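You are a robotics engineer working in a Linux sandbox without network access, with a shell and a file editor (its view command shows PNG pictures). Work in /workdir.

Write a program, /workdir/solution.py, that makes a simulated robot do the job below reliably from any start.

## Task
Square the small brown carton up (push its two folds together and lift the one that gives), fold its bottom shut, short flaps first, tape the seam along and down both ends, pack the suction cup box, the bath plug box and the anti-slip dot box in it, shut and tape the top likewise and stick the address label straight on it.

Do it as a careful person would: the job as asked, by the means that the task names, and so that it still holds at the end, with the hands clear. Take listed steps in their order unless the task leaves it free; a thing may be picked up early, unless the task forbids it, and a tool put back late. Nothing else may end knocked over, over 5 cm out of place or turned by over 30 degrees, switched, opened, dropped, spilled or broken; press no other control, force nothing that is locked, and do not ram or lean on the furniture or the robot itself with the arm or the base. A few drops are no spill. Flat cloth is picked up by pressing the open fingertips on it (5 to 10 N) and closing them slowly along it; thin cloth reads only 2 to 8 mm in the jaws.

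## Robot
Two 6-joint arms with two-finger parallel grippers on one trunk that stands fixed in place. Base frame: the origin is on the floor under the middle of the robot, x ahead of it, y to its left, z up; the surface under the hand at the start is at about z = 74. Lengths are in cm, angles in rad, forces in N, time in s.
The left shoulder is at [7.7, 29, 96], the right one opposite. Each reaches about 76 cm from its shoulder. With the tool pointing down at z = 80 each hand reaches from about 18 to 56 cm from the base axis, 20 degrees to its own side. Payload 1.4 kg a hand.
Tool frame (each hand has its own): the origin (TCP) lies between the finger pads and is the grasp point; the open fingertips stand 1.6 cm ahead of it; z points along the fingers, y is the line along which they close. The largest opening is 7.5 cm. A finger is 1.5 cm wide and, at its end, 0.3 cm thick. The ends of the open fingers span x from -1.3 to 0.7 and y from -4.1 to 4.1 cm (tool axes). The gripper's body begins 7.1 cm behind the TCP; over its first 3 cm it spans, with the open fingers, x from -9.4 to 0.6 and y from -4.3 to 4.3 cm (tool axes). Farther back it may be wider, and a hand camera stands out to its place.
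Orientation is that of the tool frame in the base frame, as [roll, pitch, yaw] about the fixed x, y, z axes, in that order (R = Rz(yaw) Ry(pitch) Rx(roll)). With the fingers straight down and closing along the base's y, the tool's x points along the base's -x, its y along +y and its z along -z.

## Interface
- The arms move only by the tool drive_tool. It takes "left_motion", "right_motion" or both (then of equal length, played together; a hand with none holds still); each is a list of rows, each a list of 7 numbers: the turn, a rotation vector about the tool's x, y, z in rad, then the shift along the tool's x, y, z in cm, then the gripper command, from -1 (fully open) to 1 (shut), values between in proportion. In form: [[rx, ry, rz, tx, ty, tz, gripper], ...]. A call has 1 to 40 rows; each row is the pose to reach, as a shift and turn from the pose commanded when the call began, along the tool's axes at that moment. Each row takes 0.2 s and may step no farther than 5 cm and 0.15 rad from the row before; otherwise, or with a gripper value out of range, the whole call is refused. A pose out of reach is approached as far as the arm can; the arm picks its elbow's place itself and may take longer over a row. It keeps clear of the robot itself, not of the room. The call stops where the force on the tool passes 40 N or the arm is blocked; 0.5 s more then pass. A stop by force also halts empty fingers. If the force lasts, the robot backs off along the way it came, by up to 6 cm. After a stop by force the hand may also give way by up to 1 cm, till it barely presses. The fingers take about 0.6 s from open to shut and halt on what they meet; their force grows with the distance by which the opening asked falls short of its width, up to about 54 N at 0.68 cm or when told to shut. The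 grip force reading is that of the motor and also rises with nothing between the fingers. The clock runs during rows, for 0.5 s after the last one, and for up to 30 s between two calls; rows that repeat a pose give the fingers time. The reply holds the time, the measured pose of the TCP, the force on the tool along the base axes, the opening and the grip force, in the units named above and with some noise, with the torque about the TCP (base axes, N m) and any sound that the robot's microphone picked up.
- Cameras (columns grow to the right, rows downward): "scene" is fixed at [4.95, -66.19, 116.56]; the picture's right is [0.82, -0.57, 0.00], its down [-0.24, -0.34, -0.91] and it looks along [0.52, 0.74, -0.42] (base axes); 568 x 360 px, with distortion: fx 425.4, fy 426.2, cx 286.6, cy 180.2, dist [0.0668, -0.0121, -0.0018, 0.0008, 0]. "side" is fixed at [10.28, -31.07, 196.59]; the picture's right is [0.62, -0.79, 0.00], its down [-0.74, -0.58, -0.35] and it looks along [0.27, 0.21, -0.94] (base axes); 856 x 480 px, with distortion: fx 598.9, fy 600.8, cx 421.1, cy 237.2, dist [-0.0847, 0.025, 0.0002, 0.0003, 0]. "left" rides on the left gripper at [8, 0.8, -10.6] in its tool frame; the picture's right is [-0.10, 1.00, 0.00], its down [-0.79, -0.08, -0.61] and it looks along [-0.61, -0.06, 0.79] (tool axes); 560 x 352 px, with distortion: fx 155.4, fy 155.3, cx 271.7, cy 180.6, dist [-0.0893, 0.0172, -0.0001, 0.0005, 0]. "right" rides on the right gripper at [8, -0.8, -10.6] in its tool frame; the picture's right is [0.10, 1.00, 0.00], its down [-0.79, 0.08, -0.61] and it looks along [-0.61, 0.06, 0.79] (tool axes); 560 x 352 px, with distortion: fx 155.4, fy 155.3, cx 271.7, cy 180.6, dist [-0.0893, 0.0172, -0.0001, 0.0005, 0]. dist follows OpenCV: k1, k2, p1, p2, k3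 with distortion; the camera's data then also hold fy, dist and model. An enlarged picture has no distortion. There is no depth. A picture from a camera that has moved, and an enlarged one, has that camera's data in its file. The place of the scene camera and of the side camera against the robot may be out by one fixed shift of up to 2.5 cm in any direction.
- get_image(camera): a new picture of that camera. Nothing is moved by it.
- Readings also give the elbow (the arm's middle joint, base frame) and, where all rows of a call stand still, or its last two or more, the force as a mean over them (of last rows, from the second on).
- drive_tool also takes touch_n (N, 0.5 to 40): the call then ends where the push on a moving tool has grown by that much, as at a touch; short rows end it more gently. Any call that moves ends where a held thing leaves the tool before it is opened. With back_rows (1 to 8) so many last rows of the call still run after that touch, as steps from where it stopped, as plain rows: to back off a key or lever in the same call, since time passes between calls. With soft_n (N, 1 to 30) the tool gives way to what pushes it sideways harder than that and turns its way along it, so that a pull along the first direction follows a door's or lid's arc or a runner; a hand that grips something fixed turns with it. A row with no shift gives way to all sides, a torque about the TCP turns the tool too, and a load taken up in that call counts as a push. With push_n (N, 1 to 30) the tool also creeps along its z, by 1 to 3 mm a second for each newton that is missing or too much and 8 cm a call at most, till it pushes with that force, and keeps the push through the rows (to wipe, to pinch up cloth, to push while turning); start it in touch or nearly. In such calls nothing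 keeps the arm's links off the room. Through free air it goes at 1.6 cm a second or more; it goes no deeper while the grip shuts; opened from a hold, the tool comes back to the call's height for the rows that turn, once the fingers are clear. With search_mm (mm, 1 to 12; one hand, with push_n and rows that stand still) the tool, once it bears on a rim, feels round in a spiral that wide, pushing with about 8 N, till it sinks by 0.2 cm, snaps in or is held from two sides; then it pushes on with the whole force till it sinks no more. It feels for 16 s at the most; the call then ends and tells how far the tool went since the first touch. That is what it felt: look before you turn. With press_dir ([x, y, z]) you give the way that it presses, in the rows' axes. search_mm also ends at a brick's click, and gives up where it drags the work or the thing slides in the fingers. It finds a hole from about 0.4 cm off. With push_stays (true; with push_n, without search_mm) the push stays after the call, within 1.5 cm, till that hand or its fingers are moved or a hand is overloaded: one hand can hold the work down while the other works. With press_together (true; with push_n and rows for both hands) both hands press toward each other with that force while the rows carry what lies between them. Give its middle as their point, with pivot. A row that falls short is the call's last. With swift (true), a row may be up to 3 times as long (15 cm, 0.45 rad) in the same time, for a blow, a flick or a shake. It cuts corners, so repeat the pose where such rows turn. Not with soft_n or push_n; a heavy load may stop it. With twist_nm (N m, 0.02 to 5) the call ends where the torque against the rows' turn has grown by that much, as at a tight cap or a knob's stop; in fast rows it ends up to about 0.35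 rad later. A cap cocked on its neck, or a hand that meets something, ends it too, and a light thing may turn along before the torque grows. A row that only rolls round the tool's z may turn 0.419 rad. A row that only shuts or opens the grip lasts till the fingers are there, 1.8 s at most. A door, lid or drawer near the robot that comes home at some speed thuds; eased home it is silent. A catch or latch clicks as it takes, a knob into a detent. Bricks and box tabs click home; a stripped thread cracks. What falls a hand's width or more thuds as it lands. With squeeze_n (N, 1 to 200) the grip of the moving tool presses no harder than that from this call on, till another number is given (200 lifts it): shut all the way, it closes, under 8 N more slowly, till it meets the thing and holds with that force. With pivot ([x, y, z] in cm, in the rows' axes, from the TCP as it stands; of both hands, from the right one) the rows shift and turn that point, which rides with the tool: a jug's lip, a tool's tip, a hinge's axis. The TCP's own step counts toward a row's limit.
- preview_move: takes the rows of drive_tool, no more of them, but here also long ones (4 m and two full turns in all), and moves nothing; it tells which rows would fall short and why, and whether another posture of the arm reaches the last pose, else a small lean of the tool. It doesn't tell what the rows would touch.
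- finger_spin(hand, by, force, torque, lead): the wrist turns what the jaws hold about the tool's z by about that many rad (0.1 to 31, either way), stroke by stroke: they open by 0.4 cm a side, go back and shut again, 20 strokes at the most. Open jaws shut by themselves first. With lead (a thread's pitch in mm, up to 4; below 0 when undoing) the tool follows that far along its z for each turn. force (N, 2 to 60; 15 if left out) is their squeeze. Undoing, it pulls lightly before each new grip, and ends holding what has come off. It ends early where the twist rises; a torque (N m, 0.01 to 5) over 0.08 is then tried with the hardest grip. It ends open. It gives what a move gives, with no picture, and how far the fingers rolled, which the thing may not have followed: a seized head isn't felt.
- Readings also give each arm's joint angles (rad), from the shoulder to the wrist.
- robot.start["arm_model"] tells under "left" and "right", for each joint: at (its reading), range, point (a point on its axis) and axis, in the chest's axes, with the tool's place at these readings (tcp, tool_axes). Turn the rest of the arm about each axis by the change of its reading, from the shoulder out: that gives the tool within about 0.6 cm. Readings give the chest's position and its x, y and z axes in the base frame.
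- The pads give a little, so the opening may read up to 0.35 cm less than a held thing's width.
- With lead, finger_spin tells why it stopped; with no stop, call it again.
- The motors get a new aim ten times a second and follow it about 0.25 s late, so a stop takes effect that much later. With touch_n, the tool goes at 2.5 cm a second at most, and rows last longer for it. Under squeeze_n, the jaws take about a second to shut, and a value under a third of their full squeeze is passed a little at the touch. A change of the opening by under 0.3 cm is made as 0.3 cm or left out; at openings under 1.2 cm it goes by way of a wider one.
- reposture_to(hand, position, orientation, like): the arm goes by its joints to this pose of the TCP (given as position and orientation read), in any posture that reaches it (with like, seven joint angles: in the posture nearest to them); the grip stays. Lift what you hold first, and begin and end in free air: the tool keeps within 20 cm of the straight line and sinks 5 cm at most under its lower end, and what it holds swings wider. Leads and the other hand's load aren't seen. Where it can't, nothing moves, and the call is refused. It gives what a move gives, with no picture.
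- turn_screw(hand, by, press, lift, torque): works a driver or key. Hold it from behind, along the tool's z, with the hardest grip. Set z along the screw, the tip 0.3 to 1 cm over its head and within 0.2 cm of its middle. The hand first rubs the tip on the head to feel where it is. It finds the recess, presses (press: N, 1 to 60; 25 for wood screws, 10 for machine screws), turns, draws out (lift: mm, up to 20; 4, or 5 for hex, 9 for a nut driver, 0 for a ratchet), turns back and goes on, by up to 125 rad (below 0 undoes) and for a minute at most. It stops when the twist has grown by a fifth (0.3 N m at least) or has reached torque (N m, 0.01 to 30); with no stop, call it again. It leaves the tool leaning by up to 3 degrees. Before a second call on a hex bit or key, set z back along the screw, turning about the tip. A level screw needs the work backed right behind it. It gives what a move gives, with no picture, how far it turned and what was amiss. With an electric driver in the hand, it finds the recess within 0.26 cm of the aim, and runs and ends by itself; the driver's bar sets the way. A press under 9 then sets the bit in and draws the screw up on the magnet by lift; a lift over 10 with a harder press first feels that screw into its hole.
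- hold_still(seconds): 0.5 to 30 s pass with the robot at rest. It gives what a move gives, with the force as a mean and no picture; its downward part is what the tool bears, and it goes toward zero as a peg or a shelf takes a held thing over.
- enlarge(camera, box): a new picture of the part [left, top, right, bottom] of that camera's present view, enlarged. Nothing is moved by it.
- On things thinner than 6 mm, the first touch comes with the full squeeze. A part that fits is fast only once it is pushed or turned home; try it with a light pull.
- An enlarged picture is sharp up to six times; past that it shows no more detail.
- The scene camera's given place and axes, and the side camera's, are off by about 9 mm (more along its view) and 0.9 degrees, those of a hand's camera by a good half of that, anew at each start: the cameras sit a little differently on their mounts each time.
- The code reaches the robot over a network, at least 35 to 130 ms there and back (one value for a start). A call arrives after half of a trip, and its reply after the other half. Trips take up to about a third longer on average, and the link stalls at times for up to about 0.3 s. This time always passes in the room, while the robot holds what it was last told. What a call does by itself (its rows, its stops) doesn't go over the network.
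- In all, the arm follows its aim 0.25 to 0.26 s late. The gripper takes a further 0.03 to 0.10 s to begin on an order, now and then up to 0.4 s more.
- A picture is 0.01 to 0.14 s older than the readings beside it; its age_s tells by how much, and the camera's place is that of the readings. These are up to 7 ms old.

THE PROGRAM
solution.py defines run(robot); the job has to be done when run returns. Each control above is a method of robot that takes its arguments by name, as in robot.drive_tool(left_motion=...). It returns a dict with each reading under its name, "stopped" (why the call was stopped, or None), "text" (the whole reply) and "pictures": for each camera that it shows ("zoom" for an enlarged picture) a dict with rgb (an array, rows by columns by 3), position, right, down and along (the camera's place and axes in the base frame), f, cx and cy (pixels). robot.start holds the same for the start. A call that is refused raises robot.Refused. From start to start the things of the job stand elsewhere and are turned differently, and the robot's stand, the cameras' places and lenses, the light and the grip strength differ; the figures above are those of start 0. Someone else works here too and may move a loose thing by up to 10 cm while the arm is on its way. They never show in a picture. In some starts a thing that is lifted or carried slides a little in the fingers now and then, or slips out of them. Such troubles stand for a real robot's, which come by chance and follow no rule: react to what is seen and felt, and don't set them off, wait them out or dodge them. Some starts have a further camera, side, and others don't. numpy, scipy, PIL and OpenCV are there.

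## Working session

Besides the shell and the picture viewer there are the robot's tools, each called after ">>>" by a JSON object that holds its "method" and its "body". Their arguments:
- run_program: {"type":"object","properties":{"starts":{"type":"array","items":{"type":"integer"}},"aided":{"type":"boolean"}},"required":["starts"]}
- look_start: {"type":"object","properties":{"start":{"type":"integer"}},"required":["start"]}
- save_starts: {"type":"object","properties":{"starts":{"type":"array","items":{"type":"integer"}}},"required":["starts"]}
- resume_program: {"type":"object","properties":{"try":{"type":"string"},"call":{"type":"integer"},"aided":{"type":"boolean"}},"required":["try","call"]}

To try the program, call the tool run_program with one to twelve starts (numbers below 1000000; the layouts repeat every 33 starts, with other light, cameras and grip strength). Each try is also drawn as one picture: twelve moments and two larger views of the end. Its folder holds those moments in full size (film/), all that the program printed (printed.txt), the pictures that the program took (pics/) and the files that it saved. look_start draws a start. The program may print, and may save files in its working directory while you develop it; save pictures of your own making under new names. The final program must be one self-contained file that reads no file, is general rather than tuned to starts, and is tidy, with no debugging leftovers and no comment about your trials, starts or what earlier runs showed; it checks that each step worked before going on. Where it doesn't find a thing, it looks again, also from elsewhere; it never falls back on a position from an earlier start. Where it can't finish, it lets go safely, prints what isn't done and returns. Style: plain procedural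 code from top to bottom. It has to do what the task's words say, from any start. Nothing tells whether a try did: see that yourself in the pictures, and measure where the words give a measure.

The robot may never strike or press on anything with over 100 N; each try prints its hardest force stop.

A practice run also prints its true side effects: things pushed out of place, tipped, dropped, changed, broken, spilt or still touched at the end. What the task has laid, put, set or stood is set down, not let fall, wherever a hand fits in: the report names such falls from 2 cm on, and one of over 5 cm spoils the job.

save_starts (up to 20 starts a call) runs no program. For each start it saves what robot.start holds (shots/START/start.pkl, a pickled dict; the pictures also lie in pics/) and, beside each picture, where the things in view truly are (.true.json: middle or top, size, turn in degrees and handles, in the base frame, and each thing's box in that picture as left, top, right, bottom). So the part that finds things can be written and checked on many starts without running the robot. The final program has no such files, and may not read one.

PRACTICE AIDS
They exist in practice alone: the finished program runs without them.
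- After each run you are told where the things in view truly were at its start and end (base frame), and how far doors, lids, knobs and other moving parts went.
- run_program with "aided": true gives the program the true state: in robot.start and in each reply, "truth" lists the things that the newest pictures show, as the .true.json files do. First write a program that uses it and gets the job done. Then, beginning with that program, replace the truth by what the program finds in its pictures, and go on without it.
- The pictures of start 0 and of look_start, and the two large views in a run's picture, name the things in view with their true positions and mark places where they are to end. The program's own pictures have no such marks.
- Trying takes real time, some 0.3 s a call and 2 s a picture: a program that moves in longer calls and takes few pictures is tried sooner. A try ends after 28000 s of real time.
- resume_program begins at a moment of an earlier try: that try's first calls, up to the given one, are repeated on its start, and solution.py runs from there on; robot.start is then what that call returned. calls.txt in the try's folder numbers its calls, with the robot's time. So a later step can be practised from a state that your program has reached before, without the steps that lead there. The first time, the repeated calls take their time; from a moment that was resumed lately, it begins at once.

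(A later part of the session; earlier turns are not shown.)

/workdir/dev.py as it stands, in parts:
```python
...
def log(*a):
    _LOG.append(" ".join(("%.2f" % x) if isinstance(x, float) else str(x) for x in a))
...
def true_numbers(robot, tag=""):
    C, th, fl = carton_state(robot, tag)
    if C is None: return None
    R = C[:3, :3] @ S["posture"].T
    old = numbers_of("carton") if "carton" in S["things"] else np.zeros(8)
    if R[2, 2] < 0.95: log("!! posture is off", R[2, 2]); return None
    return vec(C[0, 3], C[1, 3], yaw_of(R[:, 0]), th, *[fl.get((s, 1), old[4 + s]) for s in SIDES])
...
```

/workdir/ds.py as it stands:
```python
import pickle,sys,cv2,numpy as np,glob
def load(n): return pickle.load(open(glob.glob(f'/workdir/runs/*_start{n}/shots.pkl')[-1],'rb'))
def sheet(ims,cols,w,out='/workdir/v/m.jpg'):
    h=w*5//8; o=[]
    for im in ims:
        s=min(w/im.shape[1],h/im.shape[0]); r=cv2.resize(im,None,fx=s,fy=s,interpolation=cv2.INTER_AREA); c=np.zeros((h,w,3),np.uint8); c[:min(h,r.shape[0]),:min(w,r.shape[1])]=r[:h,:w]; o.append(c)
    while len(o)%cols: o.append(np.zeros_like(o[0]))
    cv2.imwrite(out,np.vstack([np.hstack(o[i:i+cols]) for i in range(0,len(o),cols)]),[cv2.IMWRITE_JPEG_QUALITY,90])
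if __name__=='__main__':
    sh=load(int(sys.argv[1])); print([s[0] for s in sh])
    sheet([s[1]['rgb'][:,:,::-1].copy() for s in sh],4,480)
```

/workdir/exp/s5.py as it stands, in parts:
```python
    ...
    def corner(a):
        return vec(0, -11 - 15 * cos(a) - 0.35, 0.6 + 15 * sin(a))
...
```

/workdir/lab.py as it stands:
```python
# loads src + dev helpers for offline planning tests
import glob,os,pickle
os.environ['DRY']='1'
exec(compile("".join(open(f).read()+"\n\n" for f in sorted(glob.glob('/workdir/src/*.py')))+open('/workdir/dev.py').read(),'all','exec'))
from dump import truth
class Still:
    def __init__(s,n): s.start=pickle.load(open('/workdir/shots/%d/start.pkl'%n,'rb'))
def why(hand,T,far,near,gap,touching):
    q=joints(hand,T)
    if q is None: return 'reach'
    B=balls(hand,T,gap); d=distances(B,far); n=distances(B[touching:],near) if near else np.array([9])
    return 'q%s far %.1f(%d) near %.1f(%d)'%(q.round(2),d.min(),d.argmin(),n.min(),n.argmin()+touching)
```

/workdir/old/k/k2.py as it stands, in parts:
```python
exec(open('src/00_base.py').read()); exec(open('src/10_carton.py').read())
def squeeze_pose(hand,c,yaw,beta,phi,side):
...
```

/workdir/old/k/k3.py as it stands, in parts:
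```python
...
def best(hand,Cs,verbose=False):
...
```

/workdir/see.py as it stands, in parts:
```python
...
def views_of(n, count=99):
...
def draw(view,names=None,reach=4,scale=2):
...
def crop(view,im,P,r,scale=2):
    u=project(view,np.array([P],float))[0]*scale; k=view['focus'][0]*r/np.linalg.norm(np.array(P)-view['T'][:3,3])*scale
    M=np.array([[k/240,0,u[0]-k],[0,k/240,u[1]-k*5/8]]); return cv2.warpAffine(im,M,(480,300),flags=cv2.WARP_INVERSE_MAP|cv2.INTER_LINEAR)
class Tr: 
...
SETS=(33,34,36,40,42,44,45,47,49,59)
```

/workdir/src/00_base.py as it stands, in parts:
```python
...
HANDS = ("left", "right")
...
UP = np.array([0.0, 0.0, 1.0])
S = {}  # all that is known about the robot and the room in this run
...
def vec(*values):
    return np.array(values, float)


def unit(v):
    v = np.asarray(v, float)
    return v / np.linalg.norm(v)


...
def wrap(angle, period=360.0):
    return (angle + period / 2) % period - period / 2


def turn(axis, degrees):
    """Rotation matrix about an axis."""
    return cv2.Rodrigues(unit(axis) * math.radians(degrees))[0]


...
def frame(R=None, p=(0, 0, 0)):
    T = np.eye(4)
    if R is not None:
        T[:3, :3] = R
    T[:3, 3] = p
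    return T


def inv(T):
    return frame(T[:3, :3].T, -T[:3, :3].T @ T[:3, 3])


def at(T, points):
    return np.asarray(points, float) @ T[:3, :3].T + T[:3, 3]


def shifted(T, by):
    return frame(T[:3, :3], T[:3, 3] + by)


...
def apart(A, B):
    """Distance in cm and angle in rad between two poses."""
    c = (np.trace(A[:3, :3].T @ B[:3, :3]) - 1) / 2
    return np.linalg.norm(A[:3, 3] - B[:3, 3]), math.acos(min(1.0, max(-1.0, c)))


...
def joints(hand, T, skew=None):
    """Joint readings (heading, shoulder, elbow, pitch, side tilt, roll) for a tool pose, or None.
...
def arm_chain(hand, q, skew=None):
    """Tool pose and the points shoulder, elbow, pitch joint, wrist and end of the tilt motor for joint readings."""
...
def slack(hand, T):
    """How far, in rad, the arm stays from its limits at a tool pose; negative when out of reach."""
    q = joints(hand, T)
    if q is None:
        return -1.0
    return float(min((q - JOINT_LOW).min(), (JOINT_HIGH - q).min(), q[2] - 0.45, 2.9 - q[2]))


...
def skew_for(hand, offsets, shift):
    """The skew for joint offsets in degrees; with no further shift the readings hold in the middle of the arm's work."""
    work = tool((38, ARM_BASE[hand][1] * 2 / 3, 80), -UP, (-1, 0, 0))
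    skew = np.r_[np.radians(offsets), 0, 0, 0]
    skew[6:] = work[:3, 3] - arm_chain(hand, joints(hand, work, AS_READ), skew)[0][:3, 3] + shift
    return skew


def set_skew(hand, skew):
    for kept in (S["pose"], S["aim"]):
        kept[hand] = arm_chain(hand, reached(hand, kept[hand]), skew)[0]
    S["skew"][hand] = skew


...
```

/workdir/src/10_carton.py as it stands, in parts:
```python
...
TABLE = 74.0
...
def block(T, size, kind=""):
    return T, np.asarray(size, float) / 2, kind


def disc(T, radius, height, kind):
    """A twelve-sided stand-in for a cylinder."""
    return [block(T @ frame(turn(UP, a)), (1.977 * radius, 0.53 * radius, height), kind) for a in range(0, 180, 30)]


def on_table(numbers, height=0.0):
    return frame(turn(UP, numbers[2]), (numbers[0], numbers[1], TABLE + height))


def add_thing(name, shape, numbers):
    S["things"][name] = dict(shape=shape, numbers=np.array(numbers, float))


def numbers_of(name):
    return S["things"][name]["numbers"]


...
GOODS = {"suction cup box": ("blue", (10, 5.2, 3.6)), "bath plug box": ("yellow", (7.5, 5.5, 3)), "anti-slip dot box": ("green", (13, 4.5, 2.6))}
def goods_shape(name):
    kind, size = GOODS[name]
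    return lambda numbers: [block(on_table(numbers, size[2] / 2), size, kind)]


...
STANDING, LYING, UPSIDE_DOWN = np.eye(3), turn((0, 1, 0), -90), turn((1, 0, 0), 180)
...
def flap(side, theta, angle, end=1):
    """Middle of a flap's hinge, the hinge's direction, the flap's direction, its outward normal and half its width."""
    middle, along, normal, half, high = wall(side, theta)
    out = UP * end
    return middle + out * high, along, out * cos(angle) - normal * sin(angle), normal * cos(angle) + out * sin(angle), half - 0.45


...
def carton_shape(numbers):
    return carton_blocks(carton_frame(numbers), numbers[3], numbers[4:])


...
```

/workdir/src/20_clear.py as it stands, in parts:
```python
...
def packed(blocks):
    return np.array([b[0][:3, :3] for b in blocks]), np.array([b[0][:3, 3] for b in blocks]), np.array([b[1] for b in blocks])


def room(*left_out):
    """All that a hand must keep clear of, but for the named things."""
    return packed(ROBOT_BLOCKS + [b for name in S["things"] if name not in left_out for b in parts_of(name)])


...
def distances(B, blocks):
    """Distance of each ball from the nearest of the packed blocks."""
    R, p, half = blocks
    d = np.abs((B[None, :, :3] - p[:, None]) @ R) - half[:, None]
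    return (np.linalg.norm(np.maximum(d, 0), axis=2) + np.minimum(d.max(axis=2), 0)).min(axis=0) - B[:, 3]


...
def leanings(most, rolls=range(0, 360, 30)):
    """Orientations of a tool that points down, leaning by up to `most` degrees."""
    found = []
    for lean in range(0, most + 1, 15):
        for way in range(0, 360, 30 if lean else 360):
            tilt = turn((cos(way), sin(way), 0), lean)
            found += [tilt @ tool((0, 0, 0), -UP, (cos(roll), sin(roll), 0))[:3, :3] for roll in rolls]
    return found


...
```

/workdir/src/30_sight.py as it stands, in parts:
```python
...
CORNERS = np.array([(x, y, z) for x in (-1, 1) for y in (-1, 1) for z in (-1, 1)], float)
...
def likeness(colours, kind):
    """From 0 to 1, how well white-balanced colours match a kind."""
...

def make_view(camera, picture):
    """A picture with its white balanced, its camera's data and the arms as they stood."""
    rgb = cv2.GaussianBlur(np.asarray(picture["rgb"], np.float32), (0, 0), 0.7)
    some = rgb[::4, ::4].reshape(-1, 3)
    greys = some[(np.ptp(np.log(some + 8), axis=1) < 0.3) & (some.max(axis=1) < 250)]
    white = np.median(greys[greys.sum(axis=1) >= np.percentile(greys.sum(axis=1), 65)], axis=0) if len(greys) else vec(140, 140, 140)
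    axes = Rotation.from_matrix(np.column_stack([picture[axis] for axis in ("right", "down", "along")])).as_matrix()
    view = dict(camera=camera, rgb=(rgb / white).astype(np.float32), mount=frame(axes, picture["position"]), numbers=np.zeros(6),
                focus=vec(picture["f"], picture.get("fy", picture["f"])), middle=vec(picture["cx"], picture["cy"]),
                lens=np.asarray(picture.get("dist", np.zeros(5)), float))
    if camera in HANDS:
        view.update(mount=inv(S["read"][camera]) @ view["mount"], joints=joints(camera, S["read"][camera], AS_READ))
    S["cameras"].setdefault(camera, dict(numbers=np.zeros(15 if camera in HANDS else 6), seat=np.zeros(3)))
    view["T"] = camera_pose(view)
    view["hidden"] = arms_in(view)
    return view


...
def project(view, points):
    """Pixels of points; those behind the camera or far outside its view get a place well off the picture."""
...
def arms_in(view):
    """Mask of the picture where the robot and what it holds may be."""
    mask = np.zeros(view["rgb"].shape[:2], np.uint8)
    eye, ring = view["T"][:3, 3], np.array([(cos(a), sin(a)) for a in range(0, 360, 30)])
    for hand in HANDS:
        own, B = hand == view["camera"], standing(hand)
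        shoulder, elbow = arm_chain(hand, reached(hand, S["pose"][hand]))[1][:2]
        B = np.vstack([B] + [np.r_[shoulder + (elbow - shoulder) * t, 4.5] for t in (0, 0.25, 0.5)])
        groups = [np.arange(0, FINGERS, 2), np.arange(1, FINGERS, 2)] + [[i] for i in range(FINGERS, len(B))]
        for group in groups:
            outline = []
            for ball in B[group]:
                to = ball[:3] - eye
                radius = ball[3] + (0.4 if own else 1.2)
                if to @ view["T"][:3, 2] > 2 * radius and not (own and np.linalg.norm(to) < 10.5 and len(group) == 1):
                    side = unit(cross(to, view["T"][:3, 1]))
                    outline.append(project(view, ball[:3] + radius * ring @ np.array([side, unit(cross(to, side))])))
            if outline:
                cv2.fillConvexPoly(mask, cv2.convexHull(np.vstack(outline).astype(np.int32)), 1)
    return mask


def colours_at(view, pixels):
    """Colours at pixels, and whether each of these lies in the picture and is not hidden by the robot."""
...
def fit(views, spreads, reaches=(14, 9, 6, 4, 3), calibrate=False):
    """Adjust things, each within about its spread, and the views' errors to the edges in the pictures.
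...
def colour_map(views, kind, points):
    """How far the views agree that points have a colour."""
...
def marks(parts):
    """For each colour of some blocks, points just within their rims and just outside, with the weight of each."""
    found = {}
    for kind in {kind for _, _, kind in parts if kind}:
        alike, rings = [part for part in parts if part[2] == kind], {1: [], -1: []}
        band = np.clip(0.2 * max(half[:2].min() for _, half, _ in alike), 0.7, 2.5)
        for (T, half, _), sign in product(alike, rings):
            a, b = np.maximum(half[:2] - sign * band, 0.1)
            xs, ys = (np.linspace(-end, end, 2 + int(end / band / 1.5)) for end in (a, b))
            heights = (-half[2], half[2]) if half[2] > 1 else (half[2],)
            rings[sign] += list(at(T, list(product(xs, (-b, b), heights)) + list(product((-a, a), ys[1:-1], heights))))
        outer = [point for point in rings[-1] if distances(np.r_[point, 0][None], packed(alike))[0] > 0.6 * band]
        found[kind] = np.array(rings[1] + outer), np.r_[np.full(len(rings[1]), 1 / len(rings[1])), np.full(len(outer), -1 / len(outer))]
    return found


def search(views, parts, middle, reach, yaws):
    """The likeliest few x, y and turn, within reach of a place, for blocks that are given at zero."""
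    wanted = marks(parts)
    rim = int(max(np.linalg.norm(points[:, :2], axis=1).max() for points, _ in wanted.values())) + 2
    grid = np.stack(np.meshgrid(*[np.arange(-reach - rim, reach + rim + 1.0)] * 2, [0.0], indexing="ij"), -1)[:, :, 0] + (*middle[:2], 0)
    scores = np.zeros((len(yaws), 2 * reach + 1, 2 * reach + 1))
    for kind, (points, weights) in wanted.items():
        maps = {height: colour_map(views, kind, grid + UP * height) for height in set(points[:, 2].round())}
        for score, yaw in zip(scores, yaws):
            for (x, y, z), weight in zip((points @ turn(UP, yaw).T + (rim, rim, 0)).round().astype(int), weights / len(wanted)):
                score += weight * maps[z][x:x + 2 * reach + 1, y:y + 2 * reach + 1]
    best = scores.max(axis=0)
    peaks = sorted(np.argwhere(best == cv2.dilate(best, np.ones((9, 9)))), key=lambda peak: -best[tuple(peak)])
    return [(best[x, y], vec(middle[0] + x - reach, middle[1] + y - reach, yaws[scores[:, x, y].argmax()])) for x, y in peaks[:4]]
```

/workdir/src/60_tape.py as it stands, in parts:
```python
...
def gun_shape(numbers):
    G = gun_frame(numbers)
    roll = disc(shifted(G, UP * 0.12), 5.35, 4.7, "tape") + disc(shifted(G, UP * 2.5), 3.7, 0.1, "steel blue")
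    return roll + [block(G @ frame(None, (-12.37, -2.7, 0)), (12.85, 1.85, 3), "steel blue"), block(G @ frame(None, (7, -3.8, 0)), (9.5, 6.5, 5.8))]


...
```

```bash
cd /workdir && cat > src/35_survey.py <<'E'
# ---------------------------------------------------------------- finding things

TABLE_SIZE = vec(55.2, 123.6)
DRAWINGS = [(22.9, y) for y in (15, 5, -5, -15)] + [(14, y) for y in (15, 5, -5)] + [(5, y) for y in (11.3, 8.7, -8.7, -11.3)]
LOOKOUTS = (((27, 24, 104), (15, 6, -30), 0), ((31, 10, 104), (12, -14, -30), 70), ((39, 20, 104), (10, -8, -30), -70))
CAMERA, GAZE = vec(8, 0, -10.6), unit((-0.25, 0, 1))  # in the tool's frame, where the camera is and where it sees past the fingers
PLACE_SPREAD = (2, 2, 10)


def top_shape(numbers):
    return [block(on_table(numbers, -0.1), (*TABLE_SIZE, 0.2), "cool grey")]


def table_shape(numbers):
    return [block(on_table(numbers, -10), (300, 300, 20))]


def walls_shape(numbers):
    """The table stands in a corner."""
    return [block(on_table(numbers) @ frame(None, (TABLE_SIZE[0] / 2 + 11.5, 0, 0)), (20, 300, 200)),
            block(on_table(numbers) @ frame(None, (0, TABLE_SIZE[1] / 2 + 11.5, 0)), (300, 20, 200))]


def leaflet_face(numbers):
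    return on_table(numbers) @ frame(turn((0, 1, 0), -61), (-9.65, 0, 0))


def leaflet_shape(numbers):
    return [block(leaflet_face(numbers) @ frame(None, (15.1, 0, -0.15)), (30.2, 42, 0.3), "white")]


def roll_shape(numbers):
    return disc(on_table(numbers, 2.4), 5.4, 4.8, "tape")


def paper_shape(numbers):
    return [block(on_table(numbers, 1.2), (30, 14, 2.4), "card")]


def over_table(place):
    """How far a place lies within the table's edges."""
    return (TABLE_SIZE / 2 - np.abs(at(inv(on_table(numbers_of("table"))), (*place[:2], 0))[:2])).min()


def carton_outline(numbers):
    """One block round the carton, up to its lowest upper flap."""
    corners = np.array([at(T, CORNERS * half) for T, half, _ in carton_shape(numbers)])
    low, high = corners.min(axis=(0, 1)), corners.max(axis=(0, 1))
    if S["posture"][2, 2] > 0.9:
        high[2] = max(corners[2::3, :, 2].max(axis=1).min(), corners[0, :, 2].max())
    return [block(frame(None, (low + high) / 2), high - low, "card")]


def best_fit(views, name, shape, guesses, spread=PLACE_SPREAD):
    """Fit a thing from each of some guesses, which come with a worth each, and keep the best."""
    tried, most = [], max(worth for worth, _ in guesses)
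    for worth, numbers in guesses:
        if worth > most - 0.25:
            add_thing(name, shape, numbers)
            fit(views, {name: spread}, (14, 9, 6, 4, 3))
            tried.append(dict(S["things"][name], worth=worth))
    S["things"][name] = max(tried, key=lambda thing: thing["worth"] / 2 + thing["share"] * thing["count"] / (thing["count"] + 20))
    S["things"][name]["tried"] = [(round(float(t["worth"]), 2), round(float(t["share"]), 2)) for t in tried]  #DEV


def free_places(name, guesses):
    """Those of some guesses that lie on the table and not in another thing."""
    blocks = room(name, "table", "walls")
    return [(worth - (over_table(place) < 0 or distances(vec(*place[:2], TABLE + 0.6, 0)[None], blocks)[0] < 1), place) for worth, place in guesses]


def well_seen(name):
    thing = S["things"][name]
    return thing["share"] > 0.4 and thing["count"] > 25 and thing["doubt"][:2].max() < 0.3


def recognise(views):
    """Find all the things on the table, and with them how the cameras and the arms truly stand."""
    zero, flat = np.zeros(3), vec(0, 0, 0, 2, 0, 0, 0, 0)
    S.update({"things": {}, "posture": LYING, "lower flaps": 0})
    flat[:3] = search(views, carton_outline(flat), (42, 0), 40, range(-90, 90, 6))[0][1]
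    add_thing("carton", carton_shape, flat)
    fit(views, {"carton": (3, 3, 6, 0, 0, 0, 0, 0)}, (36, 26, 18, 12, 8, 5, 4), True)
    drawings = [block(leaflet_face(zero) @ frame(None, (x, y, 0)), (5.5, 6.5, 0.1), "brown") for x, y in DRAWINGS]
    best_fit(views, "leaflet", leaflet_shape, search(views, drawings, flat, 50, range(-75, 76, 3))[:1], (1, 1, 2))
    L, yaw = on_table(numbers_of("leaflet")), numbers_of("leaflet")[2]
    best_fit(views, "table", top_shape, search(views, top_shape(zero), at(L, (-17.6, 3, 0)), 2, yaw + np.arange(-4, 5))[:1], (1, 1, 3))
    table = numbers_of("table")
    add_thing("table", table_shape, table)
    add_thing("walls", walls_shape, table)
    wanted = [("paper", paper_shape, range(0, 180, 6)), ("gun", gun_shape, range(0, 360, 6)), ("feeder", feeder_shape, range(-70, 71, 10))]
    wanted += [(name, goods_shape(name), range(0, 180, 15)) for name in GOODS] + [(name, roll_shape, [0]) for name in ("roll", "other roll")]
    for name, shape, yaws in wanted:
        best_fit(views, name, shape, free_places(name, search(views, shape(zero), table, 62, table[2] + np.array(yaws))))
    sure = {name: np.r_[PLACE_SPREAD, 0 * numbers_of(name)[3:]] for name in ("carton", "gun", "feeder", *GOODS) if well_seen(name)}
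    fit(views, sure, (9, 6, 4, 3, 3), True)
    for hand in HANDS:
        set_skew(hand, skew_for(hand, *np.split(S["cameras"][hand]["numbers"][6:], [6])))
E
cat > k1.py <<'E'
exec(open('see.py').read())
cnt=int(sys.argv[1]); drop=sys.argv[2:]
for n in SETS:
    V,T=views_of(n,cnt); t0=time.time(); V=[v for v in V if v['camera'] not in drop]
    recognise(V); t1=time.time()
    tru={'carton':true_numbers(Tr(T))[:3],'feeder':(*T['address label']['centre'][:2],T['address label']['yaw']+90)}
    for k in GOODS: tru[k]=(*T[k]['centre'][:2],T[k]['yaw'])
    if 'blue tape gun' in T: t=T['blue tape gun']; tru['gun']=(*at(on_table((*t['centre'][:2],t['yaw'])),(3.6,.75,0))[:2],t['yaw'])
    out=str(n); ref=pickle.load(open(f'v/cams{n}.pkl','rb')); c=(numbers_of('carton')[:3]-tru['carton'])*vec(1,1,0)
    for k in ('carton','feeder',*GOODS,'gun','roll','other roll'):
        t=S['things'][k]
        if k in tru: d=t['numbers'][:3]-tru[k]-c*(k!='carton'); out+=' |%s %.1f %.0f'%(k[:2],np.hypot(*d[:2]),wrap(d[2],180))
        else: out+=' |'+k[:2]
        out+=' w%.0f s%.0f%s'%(100*t.get('worth',0),100*t['share'],'' if well_seen(k) else '!')
    out+='\n      '
    for h in HANDS:
        sk=skew_for(h,ref[h]['numbers'][6:12],ref[h]['numbers'][12:]); E=[]
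        for R in leanings(45,range(0,360,90)):
            P=frame(R,(42,-8,84))
            if slack(h,P)>0: Q=arm_chain(h,joints(h,P),sk)[0]; E.append(np.r_[Q[:3,3]-P[:3,3]+c,math.degrees(apart(P,Q)[1])])
        out+=' %s %s'%(h[0],np.mean(E,0))
    print(out,'%.1f s'%(t1-t0))
E
python3 k1.py 8
```

```text
33 |ca 0.6 0 w0 s98! |fe 0.4 1 w39 s79! |su 0.4 0 w23 s52! |ba 1.5 38 w25 s33! |an 1.9 1 w23 s27! |gu 0.3 0 w33 s84! |ro w11 s32! |ot w-87 s75
       l [-0.06  0.15 -0.01  0.64] r [-0.03  0.54  0.04  0.76] 4.3 sTraceback (most recent call last):
  File "/workdir/k1.py", line 5, in <module>
    recognise(V); t1=time.time()
    ~~~~~~~~~^^^
  File "all", line 992, in recognise
  File "all", line 893, in search
KeyError: np.int64(81)
```

```bash
cd /workdir && python3 - <<'E'
s=open('src/30_sight.py').read()
s=s.replace('''        maps = {height: colour_map(views, kind, grid + UP * height) for height in set(points[:, 2].round())}
        for score, yaw in zip(scores, yaws):
            for (x, y, z), weight in zip((points @ turn(UP, yaw).T + (rim, rim, 0)).round().astype(int), weights / len(wanted)):
                score += weight * maps[z][x:x + 2 * reach + 1, y:y + 2 * reach + 1]''','''        heights = (2 * points[:, 2]).round() / 2
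        maps = {height: colour_map(views, kind, grid + UP * height) for height in set(heights)}
        for score, yaw in zip(scores, yaws):
            for (x, y, _), height, weight in zip((points @ turn(UP, yaw).T + rim).round().astype(int), heights, weights / len(wanted)):
                score += weight * maps[height][x:x + 2 * reach + 1, y:y + 2 * reach + 1]''')
open('src/30_sight.py','w').write(s)
E
cat > k4.py <<'E'
exec(open('see.py').read())
n=int(sys.argv[1]); V,T=views_of(n,int(sys.argv[2])); recognise(V); ims=[]
P=on_table(numbers_of(sys.argv[3]))[:3,3]
for v in V:
    if colours_at(v,project(v,P[None]))[1][0]: ims.append(crop(v,draw(v,scale=4),P,float(sys.argv[4]),4))
sheet(ims[:8],4,480)
E
python3 k4.py 33 8 "bath plug box" 28
```

```text
(no output)
```

View /workdir/v/m.jpg

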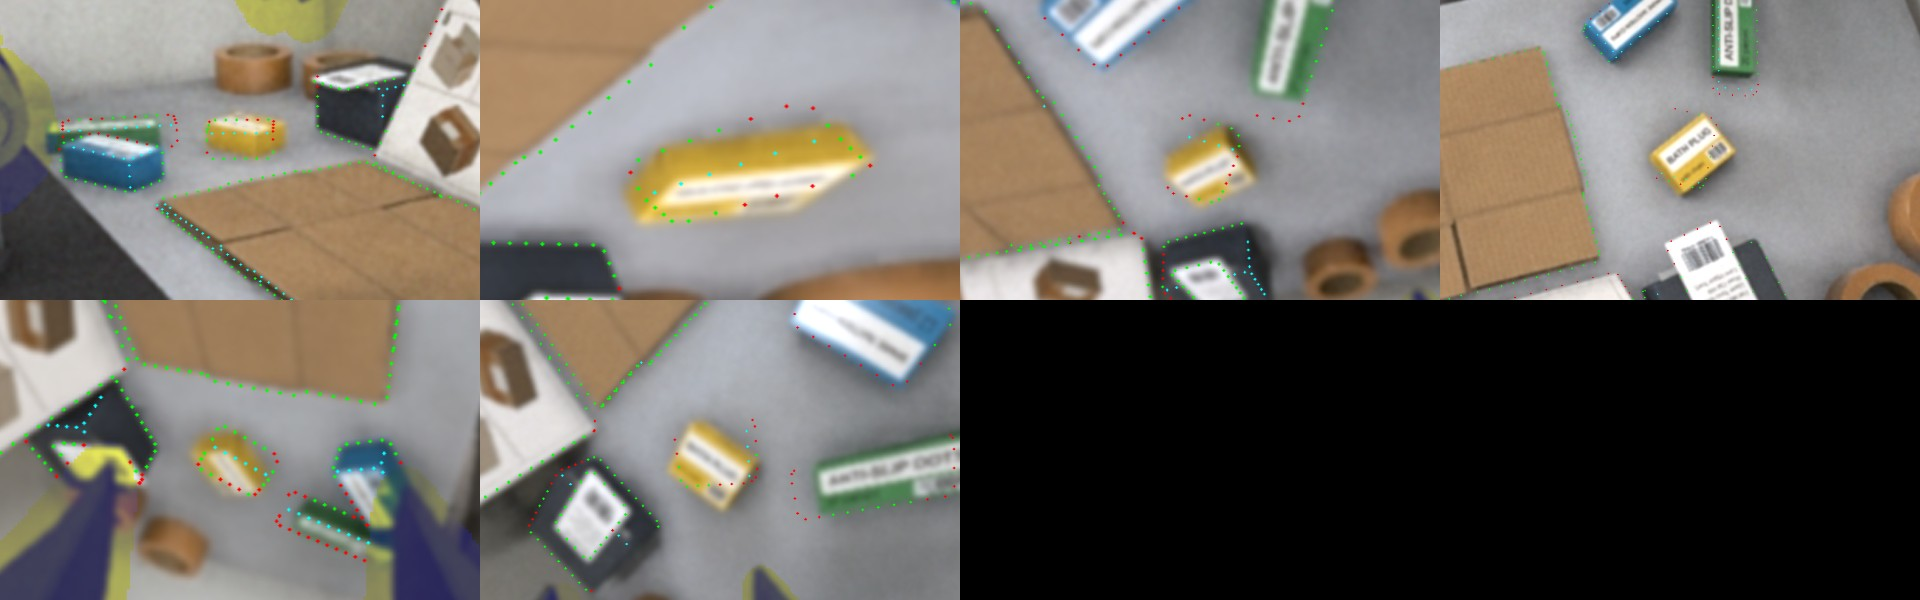

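```bash
cd /workdir && python3 - <<'E'
s=open('src/30_sight.py').read()
s=s.replace('''def make_view(''','''def painted_over(rgb):
    """The picture with the print on the small boxes covered in their own colours."""
    plain = np.ptp(np.log(rgb + 0.05), axis=2) < 0.6
    for kind, _ in GOODS.values():
        like = (likeness(rgb, kind) > 0.4).astype(np.uint8)
        for outline in cv2.findContours(cv2.dilate(like, np.ones((5, 5))), cv2.RETR_EXTERNAL, cv2.CHAIN_APPROX_SIMPLE)[0]:
            if cv2.contourArea(outline) > 80:
                hull = cv2.erode(cv2.fillConvexPoly(0 * like, cv2.convexHull(outline), 1), np.ones((5, 5))) > 0
                if like[hull].sum() > 0.25 * hull.sum():
                    rgb[hull & plain & (like == 0)] = np.median(rgb[hull & (like > 0)], axis=0)
    return rgb


def make_view(''')
s=s.replace("rgb=(rgb / white).astype(np.float32)","rgb=painted_over((rgb / white).astype(np.float32))")
open('src/30_sight.py','w').write(s)
s=open('src/10_carton.py').read()
s=s.replace('''def disc(T, radius, height, kind):
    """A twelve-sided stand-in for a cylinder."""
    return [block(T @ frame(turn(UP, a)), (1.977 * radius, 0.53 * radius, height), kind) for a in range(0, 180, 30)]''','''def ring(T, inner, outer, height, kind):
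    """A twelve-sided stand-in for a ring."""
    middle = frame(None, ((inner + 0.99 * outer) / 2, 0, 0))
    return [block(T @ frame(turn(UP, a)) @ middle, (0.99 * outer - inner, 0.53 * outer, height), kind) for a in range(0, 360, 30)]''')
open('src/10_carton.py','w').write(s)
s=open('src/60_tape.py').read()
s=s.replace('''disc(shifted(G, UP * 0.12), 5.35, 4.7, "tape") + disc(shifted(G, UP * 2.5), 3.7, 0.1, "steel blue")''','''ring(shifted(G, UP * 0.12), 3.7, 5.35, 4.7, "tape") + ring(shifted(G, UP * 2.5), 0, 3.7, 0.1, "steel blue")''')
open('src/60_tape.py','w').write(s)
s=open('src/35_survey.py').read()
s=s.replace('''disc(on_table(numbers, 2.4), 5.4, 4.8, "tape")''','''ring(on_table(numbers, 2.4), 3.8, 5.4, 4.8, "brown")''')
open('src/35_survey.py','w').write(s)
s=open('src/30_sight.py').read()
s=s.replace("eye, ring =","eye, circle =").replace("radius * ring @","radius * circle @")
open('src/30_sight.py','w').write(s)
E
python3 k1.py 8
```

```text
33 |ca 0.6 0 w0 s98! |fe 0.3 1 w39 s79! |su 0.3 1 w38 s60! |ba 0.2 -0 w37 s81! |an 0.2 1 w43 s72! |gu 0.1 58 w30 s70! |ro w31 s82 |ot w37 s80
       l [ 0.03  0.21 -0.11  0.76] r [ 0.04  0.5  -0.03  0.43] 5.8 s
34 |ca 0.3 0 w0 s96! |fe 0.4 1 w33 s84! |su 0.3 0 w43 s79! |ba 1.6 -19 w37 s48! |an 0.3 -0 w34 s80! |gu w31 s80! |ro w33 s92 |ot w33 s93
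       l [ 0.05  0.32 -0.04  0.29] r [-0.15  0.19  0.02  0.2 ] 6.3 s
36 |ca 0.5 -0 w0 s99! |fe 0.3 -0 w43 s73! |su 0.2 1 w44 s70! |ba 0.3 -1 w43 s63! |an 0.2 -0 w58 s86! |gu 0.2 -0 w36 s83! |ro w29 s82 |ot w33 s76
       l [-0.18  0.28 -0.08  0.32] r [-0.07  0.13 -0.12  0.44] 5.5 s
40 |ca 0.4 0 w0 s97! |fe 0.3 -0 w34 s68! |su 0.5 -1 w33 s64! |ba 0.3 -0 w28 s56! |an 0.6 0 w46 s72! |gu 0.1 64 w41 s52! |ro w36 s76 |ot w31 s77
       l [-0.04  0.16 -0.06  0.64] r [ 0.1   0.35 -0.06  0.47] 5.0 s
42 |ca 0.1 0 w0 s98! |fe 0.4 1 w34 s79! |su 0.4 -0 w53 s72! |ba 0.3 1 w32 s69! |an 0.4 0 w47 s82! |gu 0.2 0 w40 s83! |ro w34 s97 |ot w34 s96
       l [-0.06  0.06  0.    0.59] r [-0.05 -0.02 -0.05  0.33] 5.2 s
44 |ca 0.8 -0 w0 s83! |fe 0.2 -1 w27 s60! |su 0.4 -2 w51 s72! |ba 0.6 -42 w42 s23! |an 0.4 0 w46 s75! |gu 0.5 -0 w43 s77! |ro w29 s93 |ot w28 s94
       l [-0.74  0.16  0.07  0.62] r [-0.56  0.14  0.02  0.41] 4.9 s
45 |ca 0.2 -0 w0 s98! |fe 0.2 -1 w33 s67! |su 0.1 -1 w39 s73! |ba 0.1 -1 w42 s66! |an 0.0 0 w56 s60! |gu 0.3 0 w36 s78! |ro w27 s90 |ot w30 s86
       l [-0.06 -0.02  0.15  0.72] r [-0.03 -0.01  0.02  0.49] 5.0 s
47 |ca 0.5 0 w0 s94! |fe 0.6 1 w34 s63! |su 0.3 0 w40 s65! |ba 0.5 0 w42 s71! |an 0.6 0 w48 s77! |gu w33 s54! |ro w36 s88 |ot w30 s88
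       l [0.37 0.24 0.18 0.21] r [-0.11 -0.48  0.1   0.34] 5.9 s
49 |ca 0.2 -0 w0 s96! |fe 0.7 -0 w26 s72! |su 3.6 0 w27 s35! |ba 0.1 1 w33 s30! |an 0.7 0 w41 s79! |gu 0.4 -1 w31 s85! |ro w26 s68 |ot w27 s77
       l [-0.34  0.04  0.16  0.81] r [-0.04 -0.13 -0.15  0.77] 5.3 s
59 |ca 0.4 -0 w0 s97! |fe 0.1 0 w31 s67! |su 0.1 -0 w36 s73! |ba 0.1 -1 w42 s66! |an 0.1 0 w43 s63! |gu 0.2 -1 w45 s84! |ro w29 s91 |ot w29 s91
       l [-0.19 -0.2   0.14  0.74] r [-0.08 -0.23 -0.09  0.38] 5.8 s
```

```bash
cd /workdir && python3 - <<'E'
s=open('src/30_sight.py').read()
s=s.replace('''        outer = [point for point in rings[-1] if distances(np.r_[point, 0][None], packed(alike))[0] > 0.6 * band]
        found[kind] = np.array(rings[1] + outer), np.r_[np.full(len(rings[1]), 1 / len(rings[1])), np.full(len(outer), -1 / len(outer))]''','''        inner, outer = (np.array(rim)[np.unique(np.round(np.array(rim) / band / 2), axis=0, return_index=True)[1]] for rim in rims.values())
        outer = outer[distances(np.c_[outer, np.zeros(len(outer))], packed(alike)) > 0.6 * band]
        found[kind] = np.vstack([inner, outer]), np.r_[np.full(len(inner), 1 / len(inner)), np.full(len(outer), -1 / len(outer))]''')
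s=s.replace("alike, rings =","alike, rims =").replace("product(alike, rings)","product(alike, rims)").replace("rings[sign] +=","rims[sign] +=")
s=s.replace('''    best = scores.max(axis=0)
    peaks = sorted(np.argwhere(best == cv2.dilate(best, np.ones((9, 9)))), key=lambda peak: -best[tuple(peak)])
    return [(best[x, y], vec(middle[0] + x - reach, middle[1] + y - reach, yaws[scores[:, x, y].argmax()])) for x, y in peaks[:4]]''','''    found = []
    for _ in range(6):
        k, x, y = np.unravel_index(scores.argmax(), scores.shape)
        found.append((scores[k, x, y], vec(middle[0] + x - reach, middle[1] + y - reach, yaws[k])))
        scores[np.abs(np.subtract(yaws, yaws[k])) < 25, max(0, x - 2):x + 3, max(0, y - 2):y + 3] = -1
    return found''')
s=s.replace('''def search(views, parts, middle, reach, yaws):
    """The likeliest few x, y and turn, within reach of a place, for blocks that are given at zero."""''','''def search(views, parts, middle, reach, yaws, taken=None):
    """The likeliest few x, y and turn, within reach of a place and outside what is taken, for blocks that are given at zero."""''')
s=s.replace('''    for kind, (points, weights) in wanted.items():''','''    if taken:
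        places = grid[rim:-rim, rim:-rim].reshape(-1, 3) + UP * (TABLE + 0.6)
        scores -= ((distances(np.c_[places, np.ones(len(places))], taken) < 0) | (over_table(places) < 0)).reshape(scores.shape[1:])
    for kind, (points, weights) in wanted.items():''')
open('src/30_sight.py','w').write(s)
s=open('src/35_survey.py').read()
a=s.index('def free_places'); b=s.index('def well_seen'); s=s[:a]+s[b:]
s=s.replace('''free_places(name, search(views, shape(zero), table, 62, table[2] + np.array(yaws))))''','''search(views, shape(zero), table, 62, table[2] + np.array(yaws), room("table")))''')
s=s.replace('''def over_table(place):
    """How far a place lies within the table's edges."""
    return (TABLE_SIZE / 2 - np.abs(at(inv(on_table(numbers_of("table"))), (*place[:2], 0))[:2])).min()''','''def over_table(places):
    """How far places lie within the table's edges."""
    return (TABLE_SIZE / 2 - np.abs(at(inv(on_table(numbers_of("table"))), places)[..., :2])).min(axis=-1)''')
s=s.replace('''4.8, "brown")''','''4.8, "brown") + [block(on_table(numbers, 2.4), (7, 7, 4.8))]''')
s=s.replace("most - 0.25","0.65 * most")
open('src/35_survey.py','w').write(s)
s=open('src/60_tape.py').read()
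s=s.replace('''    return roll + [block(G @ frame(None, (-12.37, -2.7, 0)), (12.85, 1.85, 3), "steel blue"), block(G @ frame(None, (7, -3.8, 0)), (9.5, 6.5, 5.8))]''','''    handle = block(G @ frame(None, (-12.37, -2.7, 0)), (12.85, 1.85, 3), "steel blue")
    return roll + [handle, block(G, (7, 7, 5.8)), block(G @ frame(None, (7, -3.8, 0)), (9.5, 6.5, 5.8))]''')
open('src/60_tape.py','w').write(s)
E
sed -i "s/,'' if well_seen(k) else '!')/,'')/; s/out+='\\\\n      '/out+=' '/; s/'roll','other roll'//; s/%(h\[0\],np.mean(E,0))/%(h[0],'%.1f'%np.linalg.norm(np.mean(E,0)[:3]))/" k1.py; python3 k1.py 8; python3 k4.py 49 8 "suction cup box" 25
```

```text
33 |ca 0.6 0 w0 s98 |fe 0.2 1 w38 s80 |su 0.3 1 w38 s60 |ba 0.2 -0 w37 s83 |an 0.2 1 w42 s72 |gu 0.3 0 w30 s86  l 0.3 r 0.5 5.7 s
34 |ca 0.3 0 w0 s96 |fe 0.4 0 w33 s84 |su 0.3 0 w48 s79 |ba 0.3 0 w28 s67 |an 0.3 -0 w35 s80 |gu w27 s80  l 0.3 r 0.2 5.6 s
36 |ca 0.5 -0 w0 s99 |fe 0.3 -0 w43 s73 |su 0.2 0 w44 s68 |ba 0.3 -1 w43 s63 |an 0.2 -0 w58 s86 |gu 0.2 -0 w33 s84  l 0.3 r 0.2 6.0 s
40 |ca 0.4 0 w0 s97 |fe 0.3 -0 w34 s69 |su 0.4 -0 w35 s64 |ba 0.3 -0 w28 s57 |an 0.6 0 w46 s73 |gu 0.0 -0 w39 s76  l 0.2 r 0.4 6.8 s
42 |ca 0.1 0 w0 s98 |fe 0.4 1 w34 s79 |su 0.4 -0 w57 s72 |ba 0.3 1 w32 s69 |an 0.4 0 w46 s82 |gu 0.2 0 w40 s84  l 0.1 r 0.1 7.1 s
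44 |ca 0.8 -0 w0 s83 |fe 0.2 -1 w27 s60 |su 0.4 -1 w52 s73 |ba 0.4 0 w42 s46 |an 0.4 -0 w47 s74 |gu 0.4 36 w40 s69  l 0.8 r 0.6 7.1 s
45 |ca 0.2 -0 w0 s98 |fe 0.2 -1 w33 s67 |su 0.1 -1 w44 s73 |ba 0.1 -1 w43 s66 |an 0.0 0 w58 s60 |gu 0.3 0 w32 s78  l 0.2 r 0.0 6.4 s
47 |ca 0.5 0 w0 s94 |fe 0.6 1 w35 s63 |su 0.4 0 w43 s65 |ba 0.5 0 w41 s70 |an 0.6 0 w49 s77 |gu w27 s62  l 0.5 r 0.5 6.8 s
49 |ca 0.2 -0 w0 s96 |fe 0.6 -0 w26 s62 |su 0.5 0 w26 s46 |ba 0.2 2 w31 s31 |an 0.5 1 w42 s55 |gu 0.5 -1 w30 s85  l 0.3 r 0.2 7.0 s
59 |ca 0.4 -0 w0 s97 |fe 0.1 0 w32 s67 |su 0.1 -0 w38 s73 |ba 0.1 -1 w41 s66 |an 0.1 0 w41 s62 |gu 0.1 -1 w45 s83  l 0.3 r 0.3 7.0 s
```

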